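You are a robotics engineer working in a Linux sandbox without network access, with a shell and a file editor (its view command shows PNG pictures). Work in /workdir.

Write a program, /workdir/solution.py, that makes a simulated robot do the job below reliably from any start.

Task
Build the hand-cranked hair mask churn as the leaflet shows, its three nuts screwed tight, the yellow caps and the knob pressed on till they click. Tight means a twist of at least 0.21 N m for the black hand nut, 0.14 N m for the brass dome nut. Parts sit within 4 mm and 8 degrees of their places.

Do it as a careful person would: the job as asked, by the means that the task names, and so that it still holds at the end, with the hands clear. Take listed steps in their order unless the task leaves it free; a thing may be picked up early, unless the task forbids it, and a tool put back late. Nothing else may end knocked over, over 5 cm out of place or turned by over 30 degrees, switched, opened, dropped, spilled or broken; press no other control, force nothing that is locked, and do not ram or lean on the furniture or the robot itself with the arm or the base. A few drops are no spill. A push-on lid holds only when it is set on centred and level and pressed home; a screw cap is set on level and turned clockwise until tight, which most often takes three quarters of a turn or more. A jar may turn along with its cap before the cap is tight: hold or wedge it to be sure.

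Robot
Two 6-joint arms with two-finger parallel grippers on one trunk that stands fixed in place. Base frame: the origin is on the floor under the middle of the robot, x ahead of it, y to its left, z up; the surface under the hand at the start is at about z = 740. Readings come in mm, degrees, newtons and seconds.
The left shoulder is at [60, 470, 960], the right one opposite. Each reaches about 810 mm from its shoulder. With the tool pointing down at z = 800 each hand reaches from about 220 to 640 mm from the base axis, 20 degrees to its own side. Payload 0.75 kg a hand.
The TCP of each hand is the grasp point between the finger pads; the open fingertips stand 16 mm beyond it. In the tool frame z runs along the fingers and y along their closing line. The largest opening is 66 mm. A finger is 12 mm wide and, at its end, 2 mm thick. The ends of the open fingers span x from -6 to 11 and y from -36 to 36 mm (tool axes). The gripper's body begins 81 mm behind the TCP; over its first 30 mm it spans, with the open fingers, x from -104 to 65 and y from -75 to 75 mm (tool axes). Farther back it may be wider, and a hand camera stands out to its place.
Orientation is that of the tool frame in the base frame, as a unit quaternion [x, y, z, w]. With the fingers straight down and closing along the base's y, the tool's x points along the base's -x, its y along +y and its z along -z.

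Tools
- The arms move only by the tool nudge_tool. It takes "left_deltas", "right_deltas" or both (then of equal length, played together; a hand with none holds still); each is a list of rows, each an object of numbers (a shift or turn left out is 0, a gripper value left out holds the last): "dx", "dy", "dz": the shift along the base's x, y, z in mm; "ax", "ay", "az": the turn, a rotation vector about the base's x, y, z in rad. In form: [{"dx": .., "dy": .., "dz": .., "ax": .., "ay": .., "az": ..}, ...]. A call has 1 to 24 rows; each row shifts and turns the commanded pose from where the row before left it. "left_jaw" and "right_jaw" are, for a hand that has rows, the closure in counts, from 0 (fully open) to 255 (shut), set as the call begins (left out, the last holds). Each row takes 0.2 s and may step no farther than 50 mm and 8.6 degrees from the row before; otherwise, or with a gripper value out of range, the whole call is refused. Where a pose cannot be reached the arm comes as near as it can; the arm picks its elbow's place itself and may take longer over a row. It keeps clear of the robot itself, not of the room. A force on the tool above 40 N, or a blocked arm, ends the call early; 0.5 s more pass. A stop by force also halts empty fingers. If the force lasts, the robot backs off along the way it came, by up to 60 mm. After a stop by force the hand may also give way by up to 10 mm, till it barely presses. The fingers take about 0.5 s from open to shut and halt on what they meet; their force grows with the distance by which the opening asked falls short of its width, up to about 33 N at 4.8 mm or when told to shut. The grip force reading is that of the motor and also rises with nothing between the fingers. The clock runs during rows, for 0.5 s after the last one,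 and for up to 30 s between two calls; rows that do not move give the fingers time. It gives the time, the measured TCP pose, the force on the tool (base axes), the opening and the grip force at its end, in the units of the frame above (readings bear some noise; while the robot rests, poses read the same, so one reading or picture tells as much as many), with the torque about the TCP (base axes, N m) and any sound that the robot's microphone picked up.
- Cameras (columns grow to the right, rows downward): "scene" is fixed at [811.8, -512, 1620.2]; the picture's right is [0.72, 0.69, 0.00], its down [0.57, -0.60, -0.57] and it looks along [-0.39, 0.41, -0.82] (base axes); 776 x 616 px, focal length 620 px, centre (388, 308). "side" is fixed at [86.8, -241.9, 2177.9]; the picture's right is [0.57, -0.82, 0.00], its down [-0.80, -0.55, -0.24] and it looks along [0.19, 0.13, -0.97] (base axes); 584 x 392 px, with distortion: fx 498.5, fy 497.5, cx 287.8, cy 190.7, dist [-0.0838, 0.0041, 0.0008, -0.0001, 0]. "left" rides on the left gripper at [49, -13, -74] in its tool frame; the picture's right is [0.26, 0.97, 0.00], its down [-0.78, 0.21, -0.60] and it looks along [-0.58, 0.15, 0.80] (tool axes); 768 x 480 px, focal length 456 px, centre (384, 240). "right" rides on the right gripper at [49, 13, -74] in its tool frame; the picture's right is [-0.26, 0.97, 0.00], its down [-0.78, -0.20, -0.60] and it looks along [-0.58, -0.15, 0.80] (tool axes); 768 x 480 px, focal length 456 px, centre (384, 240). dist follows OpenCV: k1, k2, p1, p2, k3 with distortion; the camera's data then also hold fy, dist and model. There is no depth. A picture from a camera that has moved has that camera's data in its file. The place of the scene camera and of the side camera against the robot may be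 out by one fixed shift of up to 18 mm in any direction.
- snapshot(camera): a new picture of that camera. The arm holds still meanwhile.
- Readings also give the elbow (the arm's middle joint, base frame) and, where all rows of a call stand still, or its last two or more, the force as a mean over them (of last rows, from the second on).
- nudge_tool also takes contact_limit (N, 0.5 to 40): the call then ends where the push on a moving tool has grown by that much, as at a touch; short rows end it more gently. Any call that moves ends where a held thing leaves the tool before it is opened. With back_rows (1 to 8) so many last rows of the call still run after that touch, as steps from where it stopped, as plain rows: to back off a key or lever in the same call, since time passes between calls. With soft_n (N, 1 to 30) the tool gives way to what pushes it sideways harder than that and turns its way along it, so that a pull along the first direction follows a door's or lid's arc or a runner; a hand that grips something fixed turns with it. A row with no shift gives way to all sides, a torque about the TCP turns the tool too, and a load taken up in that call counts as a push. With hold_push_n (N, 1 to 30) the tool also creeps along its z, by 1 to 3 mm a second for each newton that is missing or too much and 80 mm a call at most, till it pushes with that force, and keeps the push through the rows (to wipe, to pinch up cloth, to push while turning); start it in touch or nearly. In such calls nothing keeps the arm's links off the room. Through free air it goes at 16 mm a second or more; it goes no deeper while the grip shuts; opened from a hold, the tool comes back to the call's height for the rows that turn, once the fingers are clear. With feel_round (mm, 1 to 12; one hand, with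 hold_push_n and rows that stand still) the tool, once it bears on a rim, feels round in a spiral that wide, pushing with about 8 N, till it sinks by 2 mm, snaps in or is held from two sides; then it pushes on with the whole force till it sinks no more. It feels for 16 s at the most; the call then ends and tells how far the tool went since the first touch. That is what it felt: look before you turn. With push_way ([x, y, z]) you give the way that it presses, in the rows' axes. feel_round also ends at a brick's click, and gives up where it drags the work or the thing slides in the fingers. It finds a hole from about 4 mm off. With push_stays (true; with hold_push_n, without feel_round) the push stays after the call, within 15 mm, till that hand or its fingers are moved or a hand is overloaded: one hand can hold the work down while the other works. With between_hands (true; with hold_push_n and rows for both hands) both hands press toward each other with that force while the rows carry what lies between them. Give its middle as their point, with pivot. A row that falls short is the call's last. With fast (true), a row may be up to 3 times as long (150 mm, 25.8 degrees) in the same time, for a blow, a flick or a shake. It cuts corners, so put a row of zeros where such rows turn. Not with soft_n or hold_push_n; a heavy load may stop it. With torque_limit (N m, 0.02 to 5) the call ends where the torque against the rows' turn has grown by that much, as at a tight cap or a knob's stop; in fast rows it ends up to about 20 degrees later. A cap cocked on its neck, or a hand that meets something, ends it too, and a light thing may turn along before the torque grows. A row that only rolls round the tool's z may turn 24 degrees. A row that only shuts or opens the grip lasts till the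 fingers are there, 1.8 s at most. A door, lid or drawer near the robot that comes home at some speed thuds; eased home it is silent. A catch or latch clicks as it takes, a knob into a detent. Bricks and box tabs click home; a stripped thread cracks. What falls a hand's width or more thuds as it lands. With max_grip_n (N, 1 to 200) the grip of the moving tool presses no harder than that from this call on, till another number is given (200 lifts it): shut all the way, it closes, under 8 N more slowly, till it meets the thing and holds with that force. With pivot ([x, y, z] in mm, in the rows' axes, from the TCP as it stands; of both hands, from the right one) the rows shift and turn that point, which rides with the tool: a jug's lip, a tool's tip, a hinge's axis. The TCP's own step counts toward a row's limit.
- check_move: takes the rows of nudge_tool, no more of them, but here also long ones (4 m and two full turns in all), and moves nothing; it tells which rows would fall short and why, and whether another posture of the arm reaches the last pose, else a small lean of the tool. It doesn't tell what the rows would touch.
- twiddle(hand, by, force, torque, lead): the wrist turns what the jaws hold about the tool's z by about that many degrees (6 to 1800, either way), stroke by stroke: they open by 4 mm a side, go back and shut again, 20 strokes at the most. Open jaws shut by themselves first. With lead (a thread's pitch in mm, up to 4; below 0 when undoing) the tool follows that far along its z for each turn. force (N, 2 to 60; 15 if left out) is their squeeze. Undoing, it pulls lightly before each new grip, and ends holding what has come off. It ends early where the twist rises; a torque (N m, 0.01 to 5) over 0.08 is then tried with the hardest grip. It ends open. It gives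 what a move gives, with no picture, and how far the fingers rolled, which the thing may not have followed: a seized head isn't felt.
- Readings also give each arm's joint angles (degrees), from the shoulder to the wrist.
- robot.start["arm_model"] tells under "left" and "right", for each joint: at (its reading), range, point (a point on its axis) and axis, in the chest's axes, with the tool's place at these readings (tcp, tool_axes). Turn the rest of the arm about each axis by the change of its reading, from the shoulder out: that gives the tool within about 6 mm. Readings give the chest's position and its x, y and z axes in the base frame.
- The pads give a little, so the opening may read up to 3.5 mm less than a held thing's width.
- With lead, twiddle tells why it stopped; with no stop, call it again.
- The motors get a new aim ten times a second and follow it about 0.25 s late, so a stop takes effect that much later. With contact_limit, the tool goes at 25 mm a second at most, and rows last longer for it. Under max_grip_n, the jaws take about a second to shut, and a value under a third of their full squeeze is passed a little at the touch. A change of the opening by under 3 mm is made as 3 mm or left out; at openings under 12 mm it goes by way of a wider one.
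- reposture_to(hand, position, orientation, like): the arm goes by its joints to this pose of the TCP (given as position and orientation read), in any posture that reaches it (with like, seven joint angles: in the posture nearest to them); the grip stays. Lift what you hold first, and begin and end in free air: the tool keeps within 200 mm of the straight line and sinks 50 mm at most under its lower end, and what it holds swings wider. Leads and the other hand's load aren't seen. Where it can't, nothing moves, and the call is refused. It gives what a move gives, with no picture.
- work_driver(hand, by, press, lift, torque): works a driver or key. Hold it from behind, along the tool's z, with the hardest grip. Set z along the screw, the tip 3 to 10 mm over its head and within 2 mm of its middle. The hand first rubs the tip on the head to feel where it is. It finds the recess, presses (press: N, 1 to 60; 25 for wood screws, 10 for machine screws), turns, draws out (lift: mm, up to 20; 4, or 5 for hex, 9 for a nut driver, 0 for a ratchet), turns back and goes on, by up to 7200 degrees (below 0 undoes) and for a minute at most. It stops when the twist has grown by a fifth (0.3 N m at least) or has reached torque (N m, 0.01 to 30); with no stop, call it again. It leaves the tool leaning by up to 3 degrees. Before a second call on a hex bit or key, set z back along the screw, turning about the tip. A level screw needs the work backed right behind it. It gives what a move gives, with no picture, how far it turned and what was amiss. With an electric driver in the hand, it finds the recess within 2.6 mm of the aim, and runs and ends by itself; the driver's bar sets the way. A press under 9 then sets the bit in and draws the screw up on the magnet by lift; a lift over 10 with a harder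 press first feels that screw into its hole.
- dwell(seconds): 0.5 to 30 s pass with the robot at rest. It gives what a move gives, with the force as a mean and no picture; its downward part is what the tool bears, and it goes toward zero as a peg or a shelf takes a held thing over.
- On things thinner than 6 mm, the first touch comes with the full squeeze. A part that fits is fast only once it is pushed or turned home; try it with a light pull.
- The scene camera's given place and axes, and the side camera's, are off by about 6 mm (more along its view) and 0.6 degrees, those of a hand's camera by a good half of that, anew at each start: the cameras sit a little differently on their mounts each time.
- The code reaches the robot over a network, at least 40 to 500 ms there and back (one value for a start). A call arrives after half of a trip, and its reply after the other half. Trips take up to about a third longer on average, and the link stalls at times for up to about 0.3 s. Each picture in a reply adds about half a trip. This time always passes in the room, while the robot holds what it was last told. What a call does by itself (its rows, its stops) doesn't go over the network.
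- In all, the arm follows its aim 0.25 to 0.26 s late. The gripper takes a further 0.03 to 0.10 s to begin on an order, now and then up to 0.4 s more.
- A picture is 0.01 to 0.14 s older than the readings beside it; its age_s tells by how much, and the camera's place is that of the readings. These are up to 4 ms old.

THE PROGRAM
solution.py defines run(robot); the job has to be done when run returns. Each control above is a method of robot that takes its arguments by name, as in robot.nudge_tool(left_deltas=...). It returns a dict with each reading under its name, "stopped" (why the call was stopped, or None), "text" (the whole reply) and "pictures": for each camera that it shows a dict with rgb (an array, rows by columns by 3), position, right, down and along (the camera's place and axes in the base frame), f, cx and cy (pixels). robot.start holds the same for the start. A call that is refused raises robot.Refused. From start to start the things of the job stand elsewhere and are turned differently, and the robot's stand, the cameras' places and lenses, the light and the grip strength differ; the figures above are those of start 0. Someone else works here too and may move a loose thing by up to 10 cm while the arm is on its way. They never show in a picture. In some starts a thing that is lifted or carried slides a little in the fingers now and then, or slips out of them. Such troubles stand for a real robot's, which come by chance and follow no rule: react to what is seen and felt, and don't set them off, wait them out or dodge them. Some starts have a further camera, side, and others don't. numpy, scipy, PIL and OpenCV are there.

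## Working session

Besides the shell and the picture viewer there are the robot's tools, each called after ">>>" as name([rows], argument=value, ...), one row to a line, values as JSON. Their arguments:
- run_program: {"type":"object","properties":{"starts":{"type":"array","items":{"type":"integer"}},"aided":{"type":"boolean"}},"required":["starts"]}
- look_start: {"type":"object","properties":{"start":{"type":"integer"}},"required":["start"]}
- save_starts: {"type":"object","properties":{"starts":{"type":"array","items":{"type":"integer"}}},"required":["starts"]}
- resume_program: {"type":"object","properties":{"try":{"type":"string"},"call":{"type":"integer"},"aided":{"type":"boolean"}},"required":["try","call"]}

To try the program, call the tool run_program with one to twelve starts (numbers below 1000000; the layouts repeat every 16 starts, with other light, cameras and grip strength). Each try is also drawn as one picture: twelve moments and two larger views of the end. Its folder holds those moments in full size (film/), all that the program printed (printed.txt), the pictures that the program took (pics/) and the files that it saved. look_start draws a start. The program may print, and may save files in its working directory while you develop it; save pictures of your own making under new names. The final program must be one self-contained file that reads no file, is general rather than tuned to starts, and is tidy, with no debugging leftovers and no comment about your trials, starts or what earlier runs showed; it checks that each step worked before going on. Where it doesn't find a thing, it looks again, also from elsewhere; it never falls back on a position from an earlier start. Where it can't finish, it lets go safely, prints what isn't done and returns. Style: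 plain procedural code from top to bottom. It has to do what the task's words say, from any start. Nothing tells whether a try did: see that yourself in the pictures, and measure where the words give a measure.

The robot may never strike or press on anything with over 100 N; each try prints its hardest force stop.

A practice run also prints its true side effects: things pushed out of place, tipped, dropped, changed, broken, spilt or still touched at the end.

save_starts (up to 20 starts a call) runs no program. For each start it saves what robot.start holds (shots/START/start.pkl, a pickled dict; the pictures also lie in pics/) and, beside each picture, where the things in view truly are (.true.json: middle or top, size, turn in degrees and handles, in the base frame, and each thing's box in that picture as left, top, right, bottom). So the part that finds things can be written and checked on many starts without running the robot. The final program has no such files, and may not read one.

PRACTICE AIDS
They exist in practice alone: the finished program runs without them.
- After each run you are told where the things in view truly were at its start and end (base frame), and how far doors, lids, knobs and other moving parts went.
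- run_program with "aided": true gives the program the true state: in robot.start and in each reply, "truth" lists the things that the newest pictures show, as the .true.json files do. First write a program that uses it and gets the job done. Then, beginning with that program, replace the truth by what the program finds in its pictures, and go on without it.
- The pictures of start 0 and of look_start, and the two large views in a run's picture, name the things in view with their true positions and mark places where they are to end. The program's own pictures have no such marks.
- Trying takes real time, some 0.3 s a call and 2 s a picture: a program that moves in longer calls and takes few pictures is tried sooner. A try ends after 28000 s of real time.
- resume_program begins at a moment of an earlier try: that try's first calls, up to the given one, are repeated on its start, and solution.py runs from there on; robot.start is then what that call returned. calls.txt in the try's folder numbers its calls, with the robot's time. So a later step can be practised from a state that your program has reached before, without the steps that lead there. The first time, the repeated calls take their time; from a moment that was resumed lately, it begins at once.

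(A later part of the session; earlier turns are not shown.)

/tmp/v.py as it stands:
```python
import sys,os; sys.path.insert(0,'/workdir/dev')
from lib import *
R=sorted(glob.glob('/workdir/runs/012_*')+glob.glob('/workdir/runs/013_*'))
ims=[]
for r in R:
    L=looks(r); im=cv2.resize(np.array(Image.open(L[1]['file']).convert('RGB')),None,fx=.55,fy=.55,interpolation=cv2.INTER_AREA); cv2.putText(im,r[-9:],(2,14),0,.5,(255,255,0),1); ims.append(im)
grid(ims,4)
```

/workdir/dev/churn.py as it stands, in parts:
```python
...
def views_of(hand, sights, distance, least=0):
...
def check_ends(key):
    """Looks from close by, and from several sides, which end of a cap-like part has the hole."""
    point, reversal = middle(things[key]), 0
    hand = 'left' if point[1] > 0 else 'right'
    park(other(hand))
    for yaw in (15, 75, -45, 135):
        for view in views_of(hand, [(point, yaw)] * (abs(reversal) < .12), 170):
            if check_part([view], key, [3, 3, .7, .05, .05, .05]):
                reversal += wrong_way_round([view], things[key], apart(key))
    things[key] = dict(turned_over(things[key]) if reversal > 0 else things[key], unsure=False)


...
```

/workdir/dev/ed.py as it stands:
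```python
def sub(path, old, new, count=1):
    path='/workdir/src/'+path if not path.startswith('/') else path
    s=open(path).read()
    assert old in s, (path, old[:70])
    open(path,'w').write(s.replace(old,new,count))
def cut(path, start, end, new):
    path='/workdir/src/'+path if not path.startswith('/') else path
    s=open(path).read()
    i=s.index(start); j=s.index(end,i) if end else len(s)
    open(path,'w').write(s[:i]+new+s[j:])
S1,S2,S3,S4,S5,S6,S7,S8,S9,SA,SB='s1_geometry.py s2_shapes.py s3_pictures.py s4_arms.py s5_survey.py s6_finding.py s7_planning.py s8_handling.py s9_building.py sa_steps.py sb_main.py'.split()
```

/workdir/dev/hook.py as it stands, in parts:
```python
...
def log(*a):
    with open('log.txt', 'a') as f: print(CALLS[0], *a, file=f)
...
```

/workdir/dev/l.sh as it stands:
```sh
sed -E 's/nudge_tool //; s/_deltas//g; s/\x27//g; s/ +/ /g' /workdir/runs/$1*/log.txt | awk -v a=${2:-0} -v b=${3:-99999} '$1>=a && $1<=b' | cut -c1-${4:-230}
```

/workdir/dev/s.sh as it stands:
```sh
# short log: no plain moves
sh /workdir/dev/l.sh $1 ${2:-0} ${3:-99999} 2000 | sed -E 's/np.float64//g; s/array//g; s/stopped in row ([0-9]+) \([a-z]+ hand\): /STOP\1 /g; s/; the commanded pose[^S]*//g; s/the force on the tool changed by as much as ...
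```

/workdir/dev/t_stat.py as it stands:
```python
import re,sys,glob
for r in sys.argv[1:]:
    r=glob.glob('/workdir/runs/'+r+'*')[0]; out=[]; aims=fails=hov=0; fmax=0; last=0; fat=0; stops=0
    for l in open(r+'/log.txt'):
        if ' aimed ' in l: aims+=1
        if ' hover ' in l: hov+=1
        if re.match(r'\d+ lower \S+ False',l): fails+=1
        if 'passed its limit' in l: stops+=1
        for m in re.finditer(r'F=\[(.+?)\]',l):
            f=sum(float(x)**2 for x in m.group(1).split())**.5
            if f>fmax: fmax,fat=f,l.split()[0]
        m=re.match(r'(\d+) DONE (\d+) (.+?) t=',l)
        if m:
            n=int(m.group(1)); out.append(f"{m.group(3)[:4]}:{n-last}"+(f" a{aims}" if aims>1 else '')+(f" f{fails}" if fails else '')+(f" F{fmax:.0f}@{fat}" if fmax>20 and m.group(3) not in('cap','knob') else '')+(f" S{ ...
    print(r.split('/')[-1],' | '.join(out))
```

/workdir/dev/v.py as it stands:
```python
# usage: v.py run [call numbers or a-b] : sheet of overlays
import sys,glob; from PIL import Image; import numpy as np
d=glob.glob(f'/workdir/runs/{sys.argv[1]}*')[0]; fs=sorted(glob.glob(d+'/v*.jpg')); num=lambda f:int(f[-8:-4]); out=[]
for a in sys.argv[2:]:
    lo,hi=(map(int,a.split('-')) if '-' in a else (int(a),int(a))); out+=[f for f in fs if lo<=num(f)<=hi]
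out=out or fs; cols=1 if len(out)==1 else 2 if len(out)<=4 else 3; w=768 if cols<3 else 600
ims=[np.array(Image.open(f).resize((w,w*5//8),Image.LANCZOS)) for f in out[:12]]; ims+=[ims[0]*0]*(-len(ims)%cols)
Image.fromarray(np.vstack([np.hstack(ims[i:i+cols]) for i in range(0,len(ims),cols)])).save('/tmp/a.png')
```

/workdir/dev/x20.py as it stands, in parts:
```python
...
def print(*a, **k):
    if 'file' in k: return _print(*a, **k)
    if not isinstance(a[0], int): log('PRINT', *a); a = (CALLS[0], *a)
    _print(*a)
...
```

```bash
cd /workdir && cat /tmp/t_find.txt | cut -c1-300; python3 dev/t_stat.py 037_start23 037_start29; grep -E "DONE|PRINT|slid" runs/037_start23/log.txt | cut -c1-200;  grep -E "DONE|PRINT|slid" runs/037_start29/log.txt | cut -c1-200
```

```text
96 50 
97 46 
98 82 
99 45  BAD cap [-0. -1. -1.] t6/0 y0
100 44 
1108 57 
101 46 
102 40 
103 45 
104 43 
105 42 
106 43 
107 39 
2109 45  BAD cap [-2. -1. -1.] t6/0 y0
3118 37  BAD bush [-4. -1. -0.] t0/0 y0
4127 41 
037_start23 pot:105 | bar:67 | padd:33 | padd:37 | slee:59 | slee:35 | brid:114 a3 f3 F21@444 | nut:98 | nut:142 f1 | coll:40 | bush:61 | bush:31 | gear:27 | gear:31 | cap:55 | cap:25 | big :49 | cran:28 | dome:126
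037_start29 pot:99 | bar:33 | padd:26 | padd:31 | slee:33 | slee:62 | brid:201 a5 f5 | nut:82 | nut:135 | coll:45 | bush:31 | bush:39 f1 | gear:31 f1 | gear:29
72 slid [560.1 -48.7 748.1] [508.1 -40.7 748.1] [506.3 -41.  747.8] 617 615
105 DONE 0 pot t=226 13:50
135 slid [506.7 -40.8 747.6] [506.7  19.2 747.6] [505.8  22.  748. ] 603 656
172 DONE 1 bar t=370 13:54
205 DONE 2 paddle t=429 13:55
242 DONE 3 paddle t=494 13:57
301 DONE 4 sleeve t=594 14:00
336 DONE 5 sleeve t=654 14:02
450 DONE 6 bridge t=886 14:07
548 DONE 7 nut t=1076 14:13
576 slid [504.3  21.7 749.6] [504.3 -46.3 749.6] [505.4 -45.7 747.8] 619 613
690 DONE 8 nut t=1358 14:22
730 DONE 9 collar t=1428 14:24
734 PRINT Trouble: the bush is not where it was.
791 DONE 10 bush t=1555 14:26
822 DONE 11 bush t=1614 14:28
849 DONE 12 gear t=1667 14:30
880 DONE 13 gear t=1730 14:32
888 PRINT Trouble: the cap is not between the fingers.
935 DONE 14 cap t=1844 14:35
960 DONE 15 cap t=1895 14:37
1009 DONE 16 big gear t=1993 14:40
1037 DONE 17 crank t=2046 14:42
1065 slid [505.1 -45.7 747.7] [ 501.1 -125.7  747.7] [ 498.5 -129.1  747.5] 640 559
1163 DONE 18 dome nut t=2288 14:53
69 slid [562.1  26.1 747.8] [462.1  42.1 747.8] [458.9  43.9 747.5] 586 580
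99 DONE 0 pot t=230 13:49
132 DONE 1 bar t=296 13:51
158 DONE 2 paddle t=345 13:52
189 DONE 3 paddle t=409 13:54
222 DONE 4 sleeve t=464 13:55
284 DONE 5 sleeve t=566 13:59
309 slid [459.2  43.7 747.9] [459.2 -48.3 747.9] [459.3 -48.9 748.2] 590 641
485 DONE 6 bridge t=964 14:09
567 DONE 7 nut t=1127 14:15
595 slid [460.1 -49.1 748.4] [460.1  -5.1 748.4] [457.4  -3.8 747.6] 557 611
702 DONE 8 nut t=1411 14:23
747 DONE 9 collar t=1504 14:25
778 DONE 10 bush t=1566 14:26
817 DONE 11 bush t=1644 14:30
848 DONE 12 gear t=1700 14:31
877 DONE 13 gear t=1753 14:33
```

View /workdir/runs/037_start23/film.png

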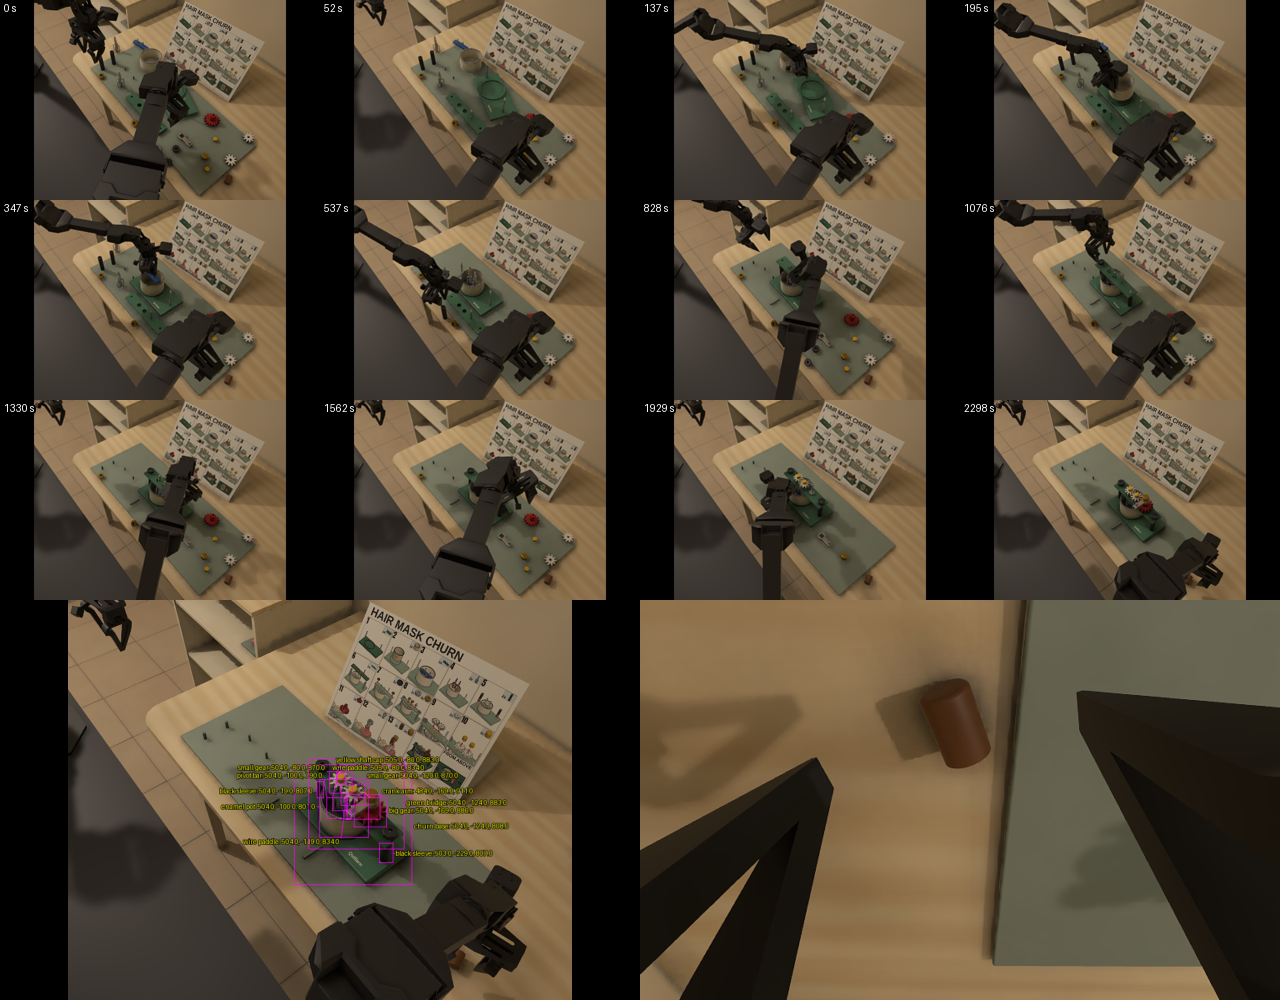

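```bash
cd /workdir && cat > /tmp/e.py <<'EOF'
import sys; sys.path.insert(0,'/workdir/dev')
from ed import *
sub(S8, "for view in views_of(hand, [(point, yaw)] * (abs(reversal) < .12), 170):", "for view in views_of(hand, [(point, yaw)] if abs(reversal) < .12 else [], 170):")
EOF
python3 /tmp/e.py; sh dev/s.sh 037_start23 336 450 210 | grep -E "aimed|lower|watch|hover|plan|PRINT|shifted|verify|bear|rub|grip"; echo;  sh dev/s.sh 037_start29 309 485 210 | grep -E "aimed|lower|plan|PRINT|shifted|verify|bear|rub|grip"
```

```text
336 verify sleeve 0.92 mine [105. -0. 59.] yaw -104.6 tilt 0.0 true [105. 1.8 59. ] yaw -13.0 tilt 0 z [ 18. 100.]
336 plan bridge [504.2 22.5] 6.9 [(right, (6.9), tilt, 35, ([504.1, 22.6, 848.1]))]
336 plan bridge [524.2 -93.5] 5.3 [(right, (5.3), tilt, 15, ([524.2, -93.5, 848.1]))]
345 {right: 1, max_grip_n: 200, right_jaw: 255} t=677 r p=[407.5 -55.7 777. ] F=[ 0.6 -1.3 2.3] w=49.6 g=29.8 
352 hover 45 [-0.2 0.3 43. ]
353 grip True ((0.92), 350) [-0.7 -0.2 0.8] [ 0. -0.4 -0.1]
355 watch [2.3 0.5 1.9] [ 0.2 -0.2 0.4]
356 hover 45 [-0.1 -0.5 46.7]
357 grip True ((0.91), 350) [ 0. -0. 0.] [0. 0. 0.]
359 watch [ 0.2 -0.3 -0.9] [ 0.1 0.1 -0.1]
365 hover 45 [-1.9 1.4 43.2]
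366 grip True ((0.91), 350) [ 0. -0. -0.] [0. 0. 0.]
368 watch [-1.4 -0.6 -1.5] [-0.2 0.2 -0. ]
369 hover 45 [-0.2 0.7 47.3]
370 grip True ((0.91), 350) [-0. -0. 0.] [ 0. 0. -0.]
372 watch [ 1. -0.3 0.8] [ 0.2 -0.2 -0.2]
378 hover 45 [ 0.2 -1. 47.1]
379 grip True ((0.91), 350) [ 0. -0. -0.] [0. 0. 0.]
381 watch [ 1.1 -0.3 1.1] [-0. -0.1 -0.1]
381 aimed bridge right [ 0.5 0.8 44.2] mine [ 0.5 0.9 179.7] yaw -0.1 tilt 0.1 true [ -1. -0. 181.] yaw 0.0 tilt 0 z [145. 217.] | host | cam [-94.1 16. 47.9]
384 lower 31 True [ 0.9 0.6 31.6] [ 1.7 1. -1. ]
384 lower 31 True [ 0.9 0.6 31.6] [ 1.7 1. -1. ]
386 lower 24 False [ 1.3 0.2 27. ] [-0.9 -1. -0.4]
389 shifted [-0.5 0.2 -3.2]
390 rub [ 1.5 0.2 19.8] [11.6 9.2 -4.5]
393 lower 0.5 False [2.2 1. 4.4] [-3.4 -3.8 5.8]
401 hover 45 [-0.7 -0.1 44.3]
402 grip True ((0.92), 346) [ 0.1 -0. 0. ] [0.1 0.3 0. ]
404 watch [ 0. -1.5 -2. ] [-0.1 0.1 -0.1]
407 hover 45 [ 0.4 -0.3 46.9]
408 grip True ((0.92), 345) [0. 0. 0.] [0. 0. 0.]
410 watch [-0.4 0.8 1.1] [0.1 0.1 0. ]
410 aimed bridge right [-0.5 -0.1 43.8] mine [ -0.3 -0. 179.3] yaw -0.1 tilt 0.3 true [ -2. -2. 180.] yaw 0.0 tilt 0 z [145. 216.] | host | cam [-94.2 15.9 47.8]
413 lower 31 True [-0.8 1.1 27.4] [-6.2 -5.3 -2.1]
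413 lower 31 True [-0.8 1.1 27.4] [-6.2 -5.3 -2.1]
414 lower 24 True [ 0.1 1.4 25. ] [ 1.4 0.5 -1.1]
416 shifted [ 0.2 -0.6 -0.8]
417 rub [-0.6 -2.7 20.1] [12. 8.4 -4.5]
418 lower 0.5 False [ 1.6 -4. 19.9] [-5. -4.9 3.2]
424 hover 45 [-0.2 -0.4 46.1]
425 grip True ((0.93), 340) [ 0.3 -0. 0.1] [0. 1.3 0. ]
427 watch [-0.7 0.1 -1. ] [-0.1 0.1 -0.1]
428 hover 45 [ 0.2 -0.1 47.2]
429 grip True ((0.93), 340) [0. 0. 0.] [-0. 0. 0.]
431 watch [0.4 0.6 1. ] [ 0.1 -0.2 0.1]
432 hover 45 [ 0.1 -0.2 45.9]
433 grip True ((0.93), 340) [ 0. 0. -0.] [ 0. 0. -0.]
435 watch [-0.1 -0.1 -0.1] [-0. -0. 0.1]
435 aimed bridge right [-0. 0. 45.] mine [ 1.2 0. 180.5] yaw 0.1 tilt 0.0 true [ 0. -1. 181.] yaw 1.0 tilt 0 z [145. 217.] | host | cam [-95.4 15.5 45.4]
437 lower 31 True [ 1.3 0.5 31.5] [-0.6 -0.2 -0.8]
437 lower 31 True [ 1.3 0.5 31.5] [-0.6 -0.2 -0.8]
438 lower 24 True [ 1.7 1. 24.5] [ 1.1 1. -0.5]
440 shifted [-0. -0.3 -0.9]
441 rub [ 0.2 2. 13.9] [10.8 8. -4.8]
443 lower 0.5 True [0.5 2. 0.6] [1.6 1.6 0.4]
444 bear 12 [ 0.2 2.1 98.9] [13.1 11.6 12.1]
450 verify bridge 0.9 mine [ 0. -0. 135.5] yaw -0.2 tilt 0.0 true [ -1. 1. 135.] yaw 0.0 tilt 0 z [100. 171.]
450 plan nut [504.5 21.5] 5.9 [(right, (0.6), tilt, 0, ([318., 0., 740.])), (left, (2.3), tilt, 0, ([505.6, 126.4, 855.8]))]

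309 plan bridge [459.3 -48.9] 5.7 [(right, (5.7), tilt, 10, ([459.5, -48.5, 848.2]))]
319 {right: 1, max_grip_n: 200, right_jaw: 255} t=640 r p=[351.6 3.8 769.5] F=[-1.1 -0.8 5.5] w=49.8 g=32.6 
330 grip True ((0.83), 318) [-0.7 -0. 0.1] [0.1 0.1 0.1]
334 grip True ((0.84), 318) [-0. -0. 0.1] [ 0. -0. -0.]
342 grip True ((0.83), 318) [-0. -0. -0.] [ 0. -0. 0.]
344 aimed bridge right [ 0.4 -0.3 43.7] mine [ 0.3 0.1 179.2] yaw -0.1 tilt 0.8 true [ 0. 0. 179.] yaw 0.0 tilt 0 z [143. 215.] | host | cam [51.6 -8.1 80.6]
348 lower 31 True [ 0.5 0.4 27.1] [1.6 2.6 0. ]
348 lower 31 True [ 0.5 0.4 27.1] [1.6 2.6 0. ]
349 lower 24 True [ 0.3 0.3 25.1] [-1. -0.8 -1.1]
349 shifted [0.3 0.3 1.1]
350 rub [ 1. 1.1 21.2] [-8. -7.5 -3.2]
353 lower 0.5 False [-0.4 0.9 6.3] [-7.5 -5.6 0.6]
361 grip True ((0.82), 318) [-0. 0. -0.1] [-0.1 0.2 0.1]
365 grip True ((0.84), 318) [ 0. -0. 0.] [ 0. -0. -0.]
367 aimed bridge right [-0.7 0. 43.6] mine [ -0.7 0.4 179.1] yaw 0.1 tilt 0.6 true [ 0. 0. 179.] yaw 0.0 tilt 0 z [143. 215.] | host | cam [52.3 -8.1 80.1]
370 lower 31 True [ 0.6 0.4 28.2] [ 3.1 1.8 -1.1]
370 lower 31 True [ 0.6 0.4 28.2] [ 3.1 1.8 -1.1]
371 lower 24 True [ 1.4 -0.1 22.3] [ 3.4 3.3 -1.7]
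373 shifted [0.2 0.4 0.7]
374 rub [-2.2 -1.2 20.6] [-8.1 -7.3 -4.2]
375 lower 0.5 False [-4. 0.4 20.3] [ 2.6 2.5 12.2]
383 grip True ((0.81), 319) [ 0.1 0. -0.3] [-0.1 1.6 -0. ]
392 grip True ((0.83), 319) [-0. -0. 0.] [-0. 0. 0.]
394 aimed bridge right [ 0.6 -0.2 43.4] mine [ 1.8 0.2 178.9] yaw -0.2 tilt 0.6 true [ 1. -1. 181.] yaw 0.0 tilt 0 z [145. 217.] | host | cam [54.2 -8.6 78.3]
397 lower 31 False [ 1. 0.4 33.7] [-0.6 0.4 -0.4]
398 rub [-0.9 -0.4 38. ] [-7.2 -6.4 -3.1]
400 lower 31 True [-1.6 0.7 32.4] [-0.3 0.4 -0.2]
402 lower 24 True [-2. 0.8 24. ] [0.7 1.3 0. ]
407 shifted [ 0.7 -1.6 -6.2]
408 rub [ 0. 1.1 23.8] [-7.6 -6.9 -3.3]
410 lower 0.5 False [-0.2 2.1 17.9] [-1.9 -2.1 9. ]
418 grip True ((0.83), 319) [ 0. 0. -0.] [-0. 0.3 0. ]
420 aimed bridge right [-0.2 0.2 46.2] mine [ -1.6 -0.1 181.7] yaw -0.0 tilt 0.6 true [ -2. -1. 183.] yaw 0.0 tilt 1 z [146. 219.] | host | cam [ 54.2 -10. 78.1]
423 lower 31 True [ 0.7 -0.7 26.5] [ 1.7 2.8 -0.7]
423 lower 31 True [ 0.7 -0.7 26.5] [ 1.7 2.8 -0.7]
424 lower 24 True [ 0.9 -1.7 23.5] [-4.7 -3.6 -1.7]
429 shifted [0.7 1.6 4. ]
430 rub [-0.3 -1.1 16.7] [-5.9 -5.9 -2.8]
433 lower 0.5 False [-0.7 -0.3 5.1] [ 0.6 -1.7 13.5]
441 grip True ((0.83), 319) [ 0.1 -0. -0.1] [-0.1 1.4 -0.1]
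447 grip True ((0.83), 319) [ 0. -0. 0.] [ 0. -0. -0.]
451 grip True ((0.85), 319) [-0. 0. 0.] [0. 0. 0.]
455 grip True ((0.83), 319) [ 0. -0. -0.] [-0. -0. 0.]
462 grip True ((0.84), 319) [ 0. 0. -0.] [-0. -0. 0.]
464 aimed bridge right [-0.6 0.8 44.9] mine [ -0.6 2. 180.4] yaw -0.1 tilt 0.1 true [ -0. 2. 180.] yaw 0.0 tilt 0 z [144. 216.] | host | cam [56.3 -9.5 76.5]
468 lower 31 True [ 0. 1.6 25.1] [ 3.4 3.2 -0.4]
468 lower 31 True [ 0. 1.6 25.1] [ 3.4 3.2 -0.4]
468 lower 24 True [ 0. 1.6 25.1] [ 3.4 3.2 -0.4]
473 shifted [ 1.1 -1.2 0.3]
474 rub [ 0.9 -0.4 20. ] [-7.2 -6.1 -2.7]
477 lower 0.5 True [ 0.2 -0.7 1.6] [-0.3 0. -0.1]
478 bear 12 [ 0.5 -1. 100.2] [2.1 3.5 9.4]
485 verify bridge 0.79 mine [ -0. 0. 135.5] yaw 0.2 tilt 0.0 true [ 1. 0. 135.] yaw 0.0 tilt 0 z [100. 171.]
485 plan nut [460.1 -49.1] 1.5 [(right, (1.5), tilt, 0, ([ 457.7, -154. , 855.9]))]
```

```bash
cd /workdir && ls runs/037_start29 | grep -v -E "^v[0-9]" | head -40; sed -n 345,352p runs/037_start29/calls.txt | cut -c1-600; sh dev/l.sh 037_start29 335 376 220
```

```text
calls.txt
film
film.png
log.txt
looks.pkl
pics
printed.txt
solution.py
state_0.pkl
state_1.pkl
state_10.pkl
state_11.pkl
state_12.pkl
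state_13.pkl
state_2.pkl
state_3.pkl
state_4.pkl
state_5.pkl
state_6.pkl
state_7.pkl
state_8.pkl
state_9.pkl
state_survey.pkl
345 707.0 s nudge_tool
346 708.3 s nudge_tool
347 709.5 s nudge_tool
348 710.8 s nudge_tool
349 711.8 s nudge_tool
350 716.2 s nudge_tool
351 717.6 s nudge_tool
352 719.1 s nudge_tool
335 {left: 2, left_jaw: 0} t=686 l p=[411.6 130.9 957. ] F=[ 4.5 -5.3 -0.1] w=65.9 g=0.0 
336 churn True (np.float64(0.72), 855) [-1.3 -1.4 -1.5] [-0.1 0.5 0.1] z -0.1
336 watch [-1.3 -0.8 -1.8] [-0.2 0.4 -0. ]
337 {right: 12} t=690 r p=[459.6 -37.3 911.7] F=[-0.1 0.7 0.2] w=49.8 g=32.9 
338 {right: 12} t=693 r p=[457.5 -38.3 905.3] F=[-7.2 -7.1 -3.7] w=49.8 g=32.6 
339 {right: 12} t=696 r p=[460.2 -38.4 908.7] F=[ 0.6 0.6 -0.8] w=49.8 g=33.1 
340 {right: 12} t=699 r p=[459.5 -38.9 907.9] F=[ 0.9 1.5 -1. ] w=49.8 g=32.2 
341 {right: 12} t=702 r p=[459.2 -38.4 908. ] F=[-3.2 -3.9 -2. ] w=49.8 g=33.0 
341 hover 45 [ 0.5 0. 44.5]
342 grip True (np.float64(0.83), 318) [-0. -0. -0.] [ 0. -0. 0.]
343 {left: 2, left_jaw: 0} t=705 l p=[415.8 125.2 954.7] F=[-2.9 3.9 0. ] w=65.9 g=0.1 
344 churn True (np.float64(0.71), 765) [ 0.3 -0.2 -0.4] [0.2 0.1 0.1] z -0.9
344 watch [1.1 0.2 0.1] [ 0.1 -0.3 -0. ]
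344 aimed bridge right [ 0.4 -0.3 43.7] mine [ 0.3 0.1 179.2] yaw -0.1 tilt 0.8 true [ 0. 0. 179.] yaw 0.0 tilt 0 z [143. 215.] | host | cam [51.6 -8.1 80.6]
345 {right: 4} t=707 r p=[459.4 -38.8 898.7] F=[ 1.2 1.7 -1.4] w=49.8 g=33.2 
346 {right: 3} t=708 r p=[460. -38.9 897.7] F=[-1.8 -1.8 -0.8] w=49.8 g=33.2 
347 {right: 3} t=710 r p=[461. -38.2 896.3] F=[ 0.7 0. -0.4] w=49.8 g=32.5 
348 {right: 3} t=711 r p=[460.6 -38.9 890.8] F=[1.6 2.6 0. ] w=49.8 g=33.0 
348 lower 31 True [ 0.5 0.4 27.1] [1.6 2.6 0. ]
348 lower 31 True [ 0.5 0.4 27.1] [1.6 2.6 0. ]
349 {right: 2} t=712 r p=[460.4 -38.5 888.8] F=[-1. -0.8 -1.1] w=49.8 g=33.1 
349 lower 24 True [ 0.3 0.3 25.1] [-1. -0.8 -1.1]
349 shifted [0.3 0.3 1.1]
350 {right: 19} t=716 r p=[460.6 -39.2 884.9] F=[-8. -7.5 -3.2] w=49.8 g=32.7 
350 rub [ 1. 1.1 21.2] [-8. -7.5 -3.2]
351 {right: 4} t=718 r p=[460.3 -38.9 877.2] F=[ 0.3 -0.6 -0.8] w=49.8 g=32.8 
352 {right: 4} t=719 r p=[460.4 -39.1 869.8] F=[-5.9 -5.3 1.1] w=49.8 g=32.9 
353 {right: 3} t=720 r p=[460.5 -38.1 869.8] F=[-7.5 -5.6 0.6] w=49.8 g=32.8 
353 lower 0.5 False [-0.4 0.9 6.3] [-7.5 -5.6 0.6]
354 {right: 6} t=722 r p=[460.8 -39.4 917.7] F=[ 1.7 2.2 -5.8] w=49.8 g=33.0 
355 {right: 3} t=723 r p=[460.5 -38.9 926.9] F=[-8.5 -8.6 -4.1] w=49.8 g=32.9 
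356 {right: 11} t=726 r p=[457.1 -35.6 905.7] F=[-6.1 -6.3 -2.5] w=49.8 g=33.4 
357 {right: 12} t=729 r p=[461.4 -38.2 911.5] F=[-0.7 -0.3 -1.1] w=49.8 g=33.2 
358 {right: 12} t=732 r p=[460.1 -37.3 910.5] F=[-1.9 -2.2 -1.1] w=49.8 g=33.6 
359 {right: 12} t=735 r p=[458.1 -37.2 907.8] F=[1.9 2.3 0.5] w=49.8 g=33.1 
360 {right: 12} t=738 r p=[459.4 -38.7 908.8] F=[ 0.8 1.7 -0.1] w=49.8 g=32.8 
360 hover 45 [ 0.7 -0.1 45.1]
361 grip True (np.float64(0.82), 318) [-0. 0. -0.1] [-0.1 0.2 0.1]
362 {left: 2, left_jaw: 0} t=742 l p=[411.9 130.1 957. ] F=[ 3.5 -4.3 -1.5] w=65.9 g=0.1 
363 churn True (np.float64(0.72), 811) [-0.2 -0.5 0.2] [-0. 0.4 0.3] z -0.1
363 watch [0.1 0.7 0.5] [0. 0. 0.1]
364 {right: 12} t=745 r p=[459.4 -37.6 907.2] F=[-7.7 -7.8 -3.6] w=49.8 g=33.2 
364 hover 45 [-0. -0.2 43.1]
365 grip True (np.float64(0.84), 318) [ 0. -0. 0.] [ 0. -0. -0.]
366 {left: 2, left_jaw: 0} t=749 l p=[414.8 127.9 956. ] F=[-2.8 3.5 0. ] w=65.9 g=0.1 
367 churn True (np.float64(0.71), 767) [-0. -1.5 -0.1] [-0. 0.3 0.1] z 0.1
367 watch [-0.1 -0.8 -0.7] [-0. 0. -0.]
367 aimed bridge right [-0.7 0. 43.6] mine [ -0.7 0.4 179.1] yaw 0.1 tilt 0.6 true [ 0. 0. 179.] yaw 0.0 tilt 0 z [143. 215.] | host | cam [52.3 -8.1 80.1]
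368 {right: 4} t=750 r p=[460.7 -37.4 901.2] F=[0.2 1.1 0.3] w=49.8 g=33.2 
369 {right: 3} t=752 r p=[460.7 -37.6 897.2] F=[ 1.5 2.3 -0.8] w=49.8 g=33.1 
370 {right: 3} t=753 r p=[460. -38.8 891.9] F=[ 3.1 1.8 -1.1] w=49.8 g=32.9 
370 lower 31 True [ 0.6 0.4 28.2] [ 3.1 1.8 -1.1]
370 lower 31 True [ 0.6 0.4 28.2] [ 3.1 1.8 -1.1]
371 {right: 3} t=754 r p=[459.7 -39.5 885.9] F=[ 3.4 3.3 -1.7] w=49.8 g=32.6 
371 lower 24 True [ 1.4 -0.1 22.3] [ 3.4 3.3 -1.7]
372 {right: 2} t=755 r p=[461.8 -40. 887.6] F=[ 3.6 3.9 -4. ] w=49.8 g=33.3 
373 {right: 2} t=756 r p=[460. -38.5 888.1] F=[ 6.1 5.7 -4.9] w=49.8 g=32.5 
373 shifted [0.2 0.4 0.7]
374 {right: 19} t=761 r p=[458.5 -36.4 884. ] F=[-8.1 -7.3 -4.2] w=49.8 g=33.0 
374 rub [-2.2 -1.2 20.6] [-8.1 -7.3 -4.2]
375 {right: 4} t=762 r p=[459.9 -34.7 884. ] F=[ 2.6 2.5 12.2] w=49.8 g=33.1 
375 lower 0.5 False [-4. 0.4 20.3] [ 2.6 2.5 12.2]
376 {right: 4} t=764 r p=[460.7 -34. 917.6] F=[ 2.1 2.1 -5.9] w=49.8 g=33.1 
```

```bash
cd /workdir && cat > /tmp/st.py <<'EOF'
import re,glob,numpy as np
T=[];F=[]
for r in sorted(glob.glob('/workdir/runs/03[3-7]*')):
    for l in open(r+'/log.txt'):
        m=re.match(r'(\d+) lower (\S+) (True|False) \[(.+?)\] \[(.+?)\]',l)
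        if m:
            lev=float(m.group(2)); o=np.array(m.group(4).split(),float); f=np.array(m.group(5).split(),float)
            if m.group(3)=='True' and lev>3: T.append(f[2])
            if m.group(3)=='False': F.append((r[-11:],int(m.group(1)),lev,round(o[2]-lev,1),round(np.hypot(*o[:2]),1),f[2]))
print(len(T),np.percentile(T,[0,1,5,25,50,75,90,95,99,100]))
print(np.percentile([f[5] for f in F],[0,5,10,25,50,75,95,100]),len(F))
for f in F:
    if f[5]<4.5: print(f)
EOF
python3 /tmp/st.py
```

```text
329 [-3.2   -1.988 -1.     1.     1.8    2.4    5.1   10.36  12.972 14.6  ]
[-0.7    5.545  6.5    8.7   10.9   12.575 15.755 32.9  ] 150
('033_start12', 358, 0.5, np.float64(3.8), np.float64(0.3), np.float64(2.7))
('/034_start0', 165, 60.0, np.float64(5.0), np.float64(1.9), np.float64(-0.7))
('037_start23', 386, 24.0, np.float64(3.0), np.float64(1.3), np.float64(-0.4))
('037_start23', 418, 0.5, np.float64(19.4), np.float64(4.3), np.float64(3.2))
('037_start29', 353, 0.5, np.float64(5.8), np.float64(1.0), np.float64(0.6))
('037_start29', 397, 31.0, np.float64(2.7), np.float64(1.1), np.float64(-0.4))
```

```bash
cd /workdir && sh dev/s.sh 037_start23 730 762 200; sh dev/s.sh 037_start23 880 905 200;  python3 dev/v.py 037_start23 734-734 884-888
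```

```text
730 churn True ((0.63), 929) [-0.1 -0.2 -0.3] [ 0.1 0.1 -0.1] z -0.0
730 part collar True 0.89 [ 1.1 0.8 -0.7] [ 0.3 -0.4 -0. ] at [-44.2 -1.1 107.3] tool [27.2 16. 59.9]
730 verify collar 0.89 mine [-45. 0. 112.] yaw 104.5 tilt 0.0 true [-44. -0.8 112. ] yaw 49.0 tilt 0 z [108. 116.]
730 DONE 9 collar t=1428 14:24
730 plan bush [504.5 -45.6] 3.0 [(right, (3.0), tilt, 35, ([504.7, -40.6, 849.5]))]
734 part bush False 0.76 [0. 0. 0.] [0. 0. 0.] at [-15.1 166.6 -3.4] tool [ 31.2 -10.6 30.8]
734 PRINT Trouble: the bush is not where it was.
758 found bush 0.68 [329.8 -57. 750.9] tilt 52 was [333.3 -56.8 750.6]
758 plan bush [504.5 -45.6] 3.9 [(right, (3.9), tilt, -40, ([504.7, -40.6, 849.5]))]
761 part bush True 0.81 [ 0.1 0.9 -0.1] [ 0.7 -0.2 1. ] at [-14.7 168.5 -1.8] tool [-27.5 -6.3 41.7]
880 churn True ((0.64), 868) [ 0.4 -0.7 1.2] [-0. -0.1 0. ] z 0.3
880 part gear True 0.87 [-0.9 -0.3 0.3] [0.2 0.1 0.1] at [ 44.7 0.9 116.3] tool [-7. 0.4 51.9]
880 part gear True 0.87 [-0.9 -0.3 0. ] [ 0.2 0. -0. ] at [ 44.7 0.9 116. ] tool [-7. 0.3 52.1]
880 verify gear 0.87 mine [ 44.7 0.9 122. ] yaw 2.2 tilt 0.2 true [ 44. 1.8 122. ] yaw -178.0 tilt 0 z [116. 128.]
880 DONE 13 gear t=1730 14:32
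880 plan cap [504.4 -46. ] 1.7 [(right, (1.7), tilt, 25, ([504.4, -41. , 877.3]))]
883 part cap True 0.84 [-0.7 0.7 -1.2] [ 0. -0. 0.] at [-277.4 -44.1 -1.7] tool [-13. 5.9 47.1]
883 wrong way cap -0.09 1
888 {right: 1, max_grip_n: 200, right_jaw: 255} t=1748 r p=[ 546.8 -315.7 765.9] F=[-3.9 -2. 2.6] w=0.0 g=23.4 
888 PRINT Trouble: the cap is not between the fingers.
903 wrong way cap -0.45 4
903 found cap 0.76 [ 596.9 -361.2 754.6] tilt 0 was [ 543.8 -324.1 753.8]
903 plan cap [504.4 -46. ] 1.5 [(right, (1.5), tilt, 25, ([504.4, -41. , 877.3]))]
```

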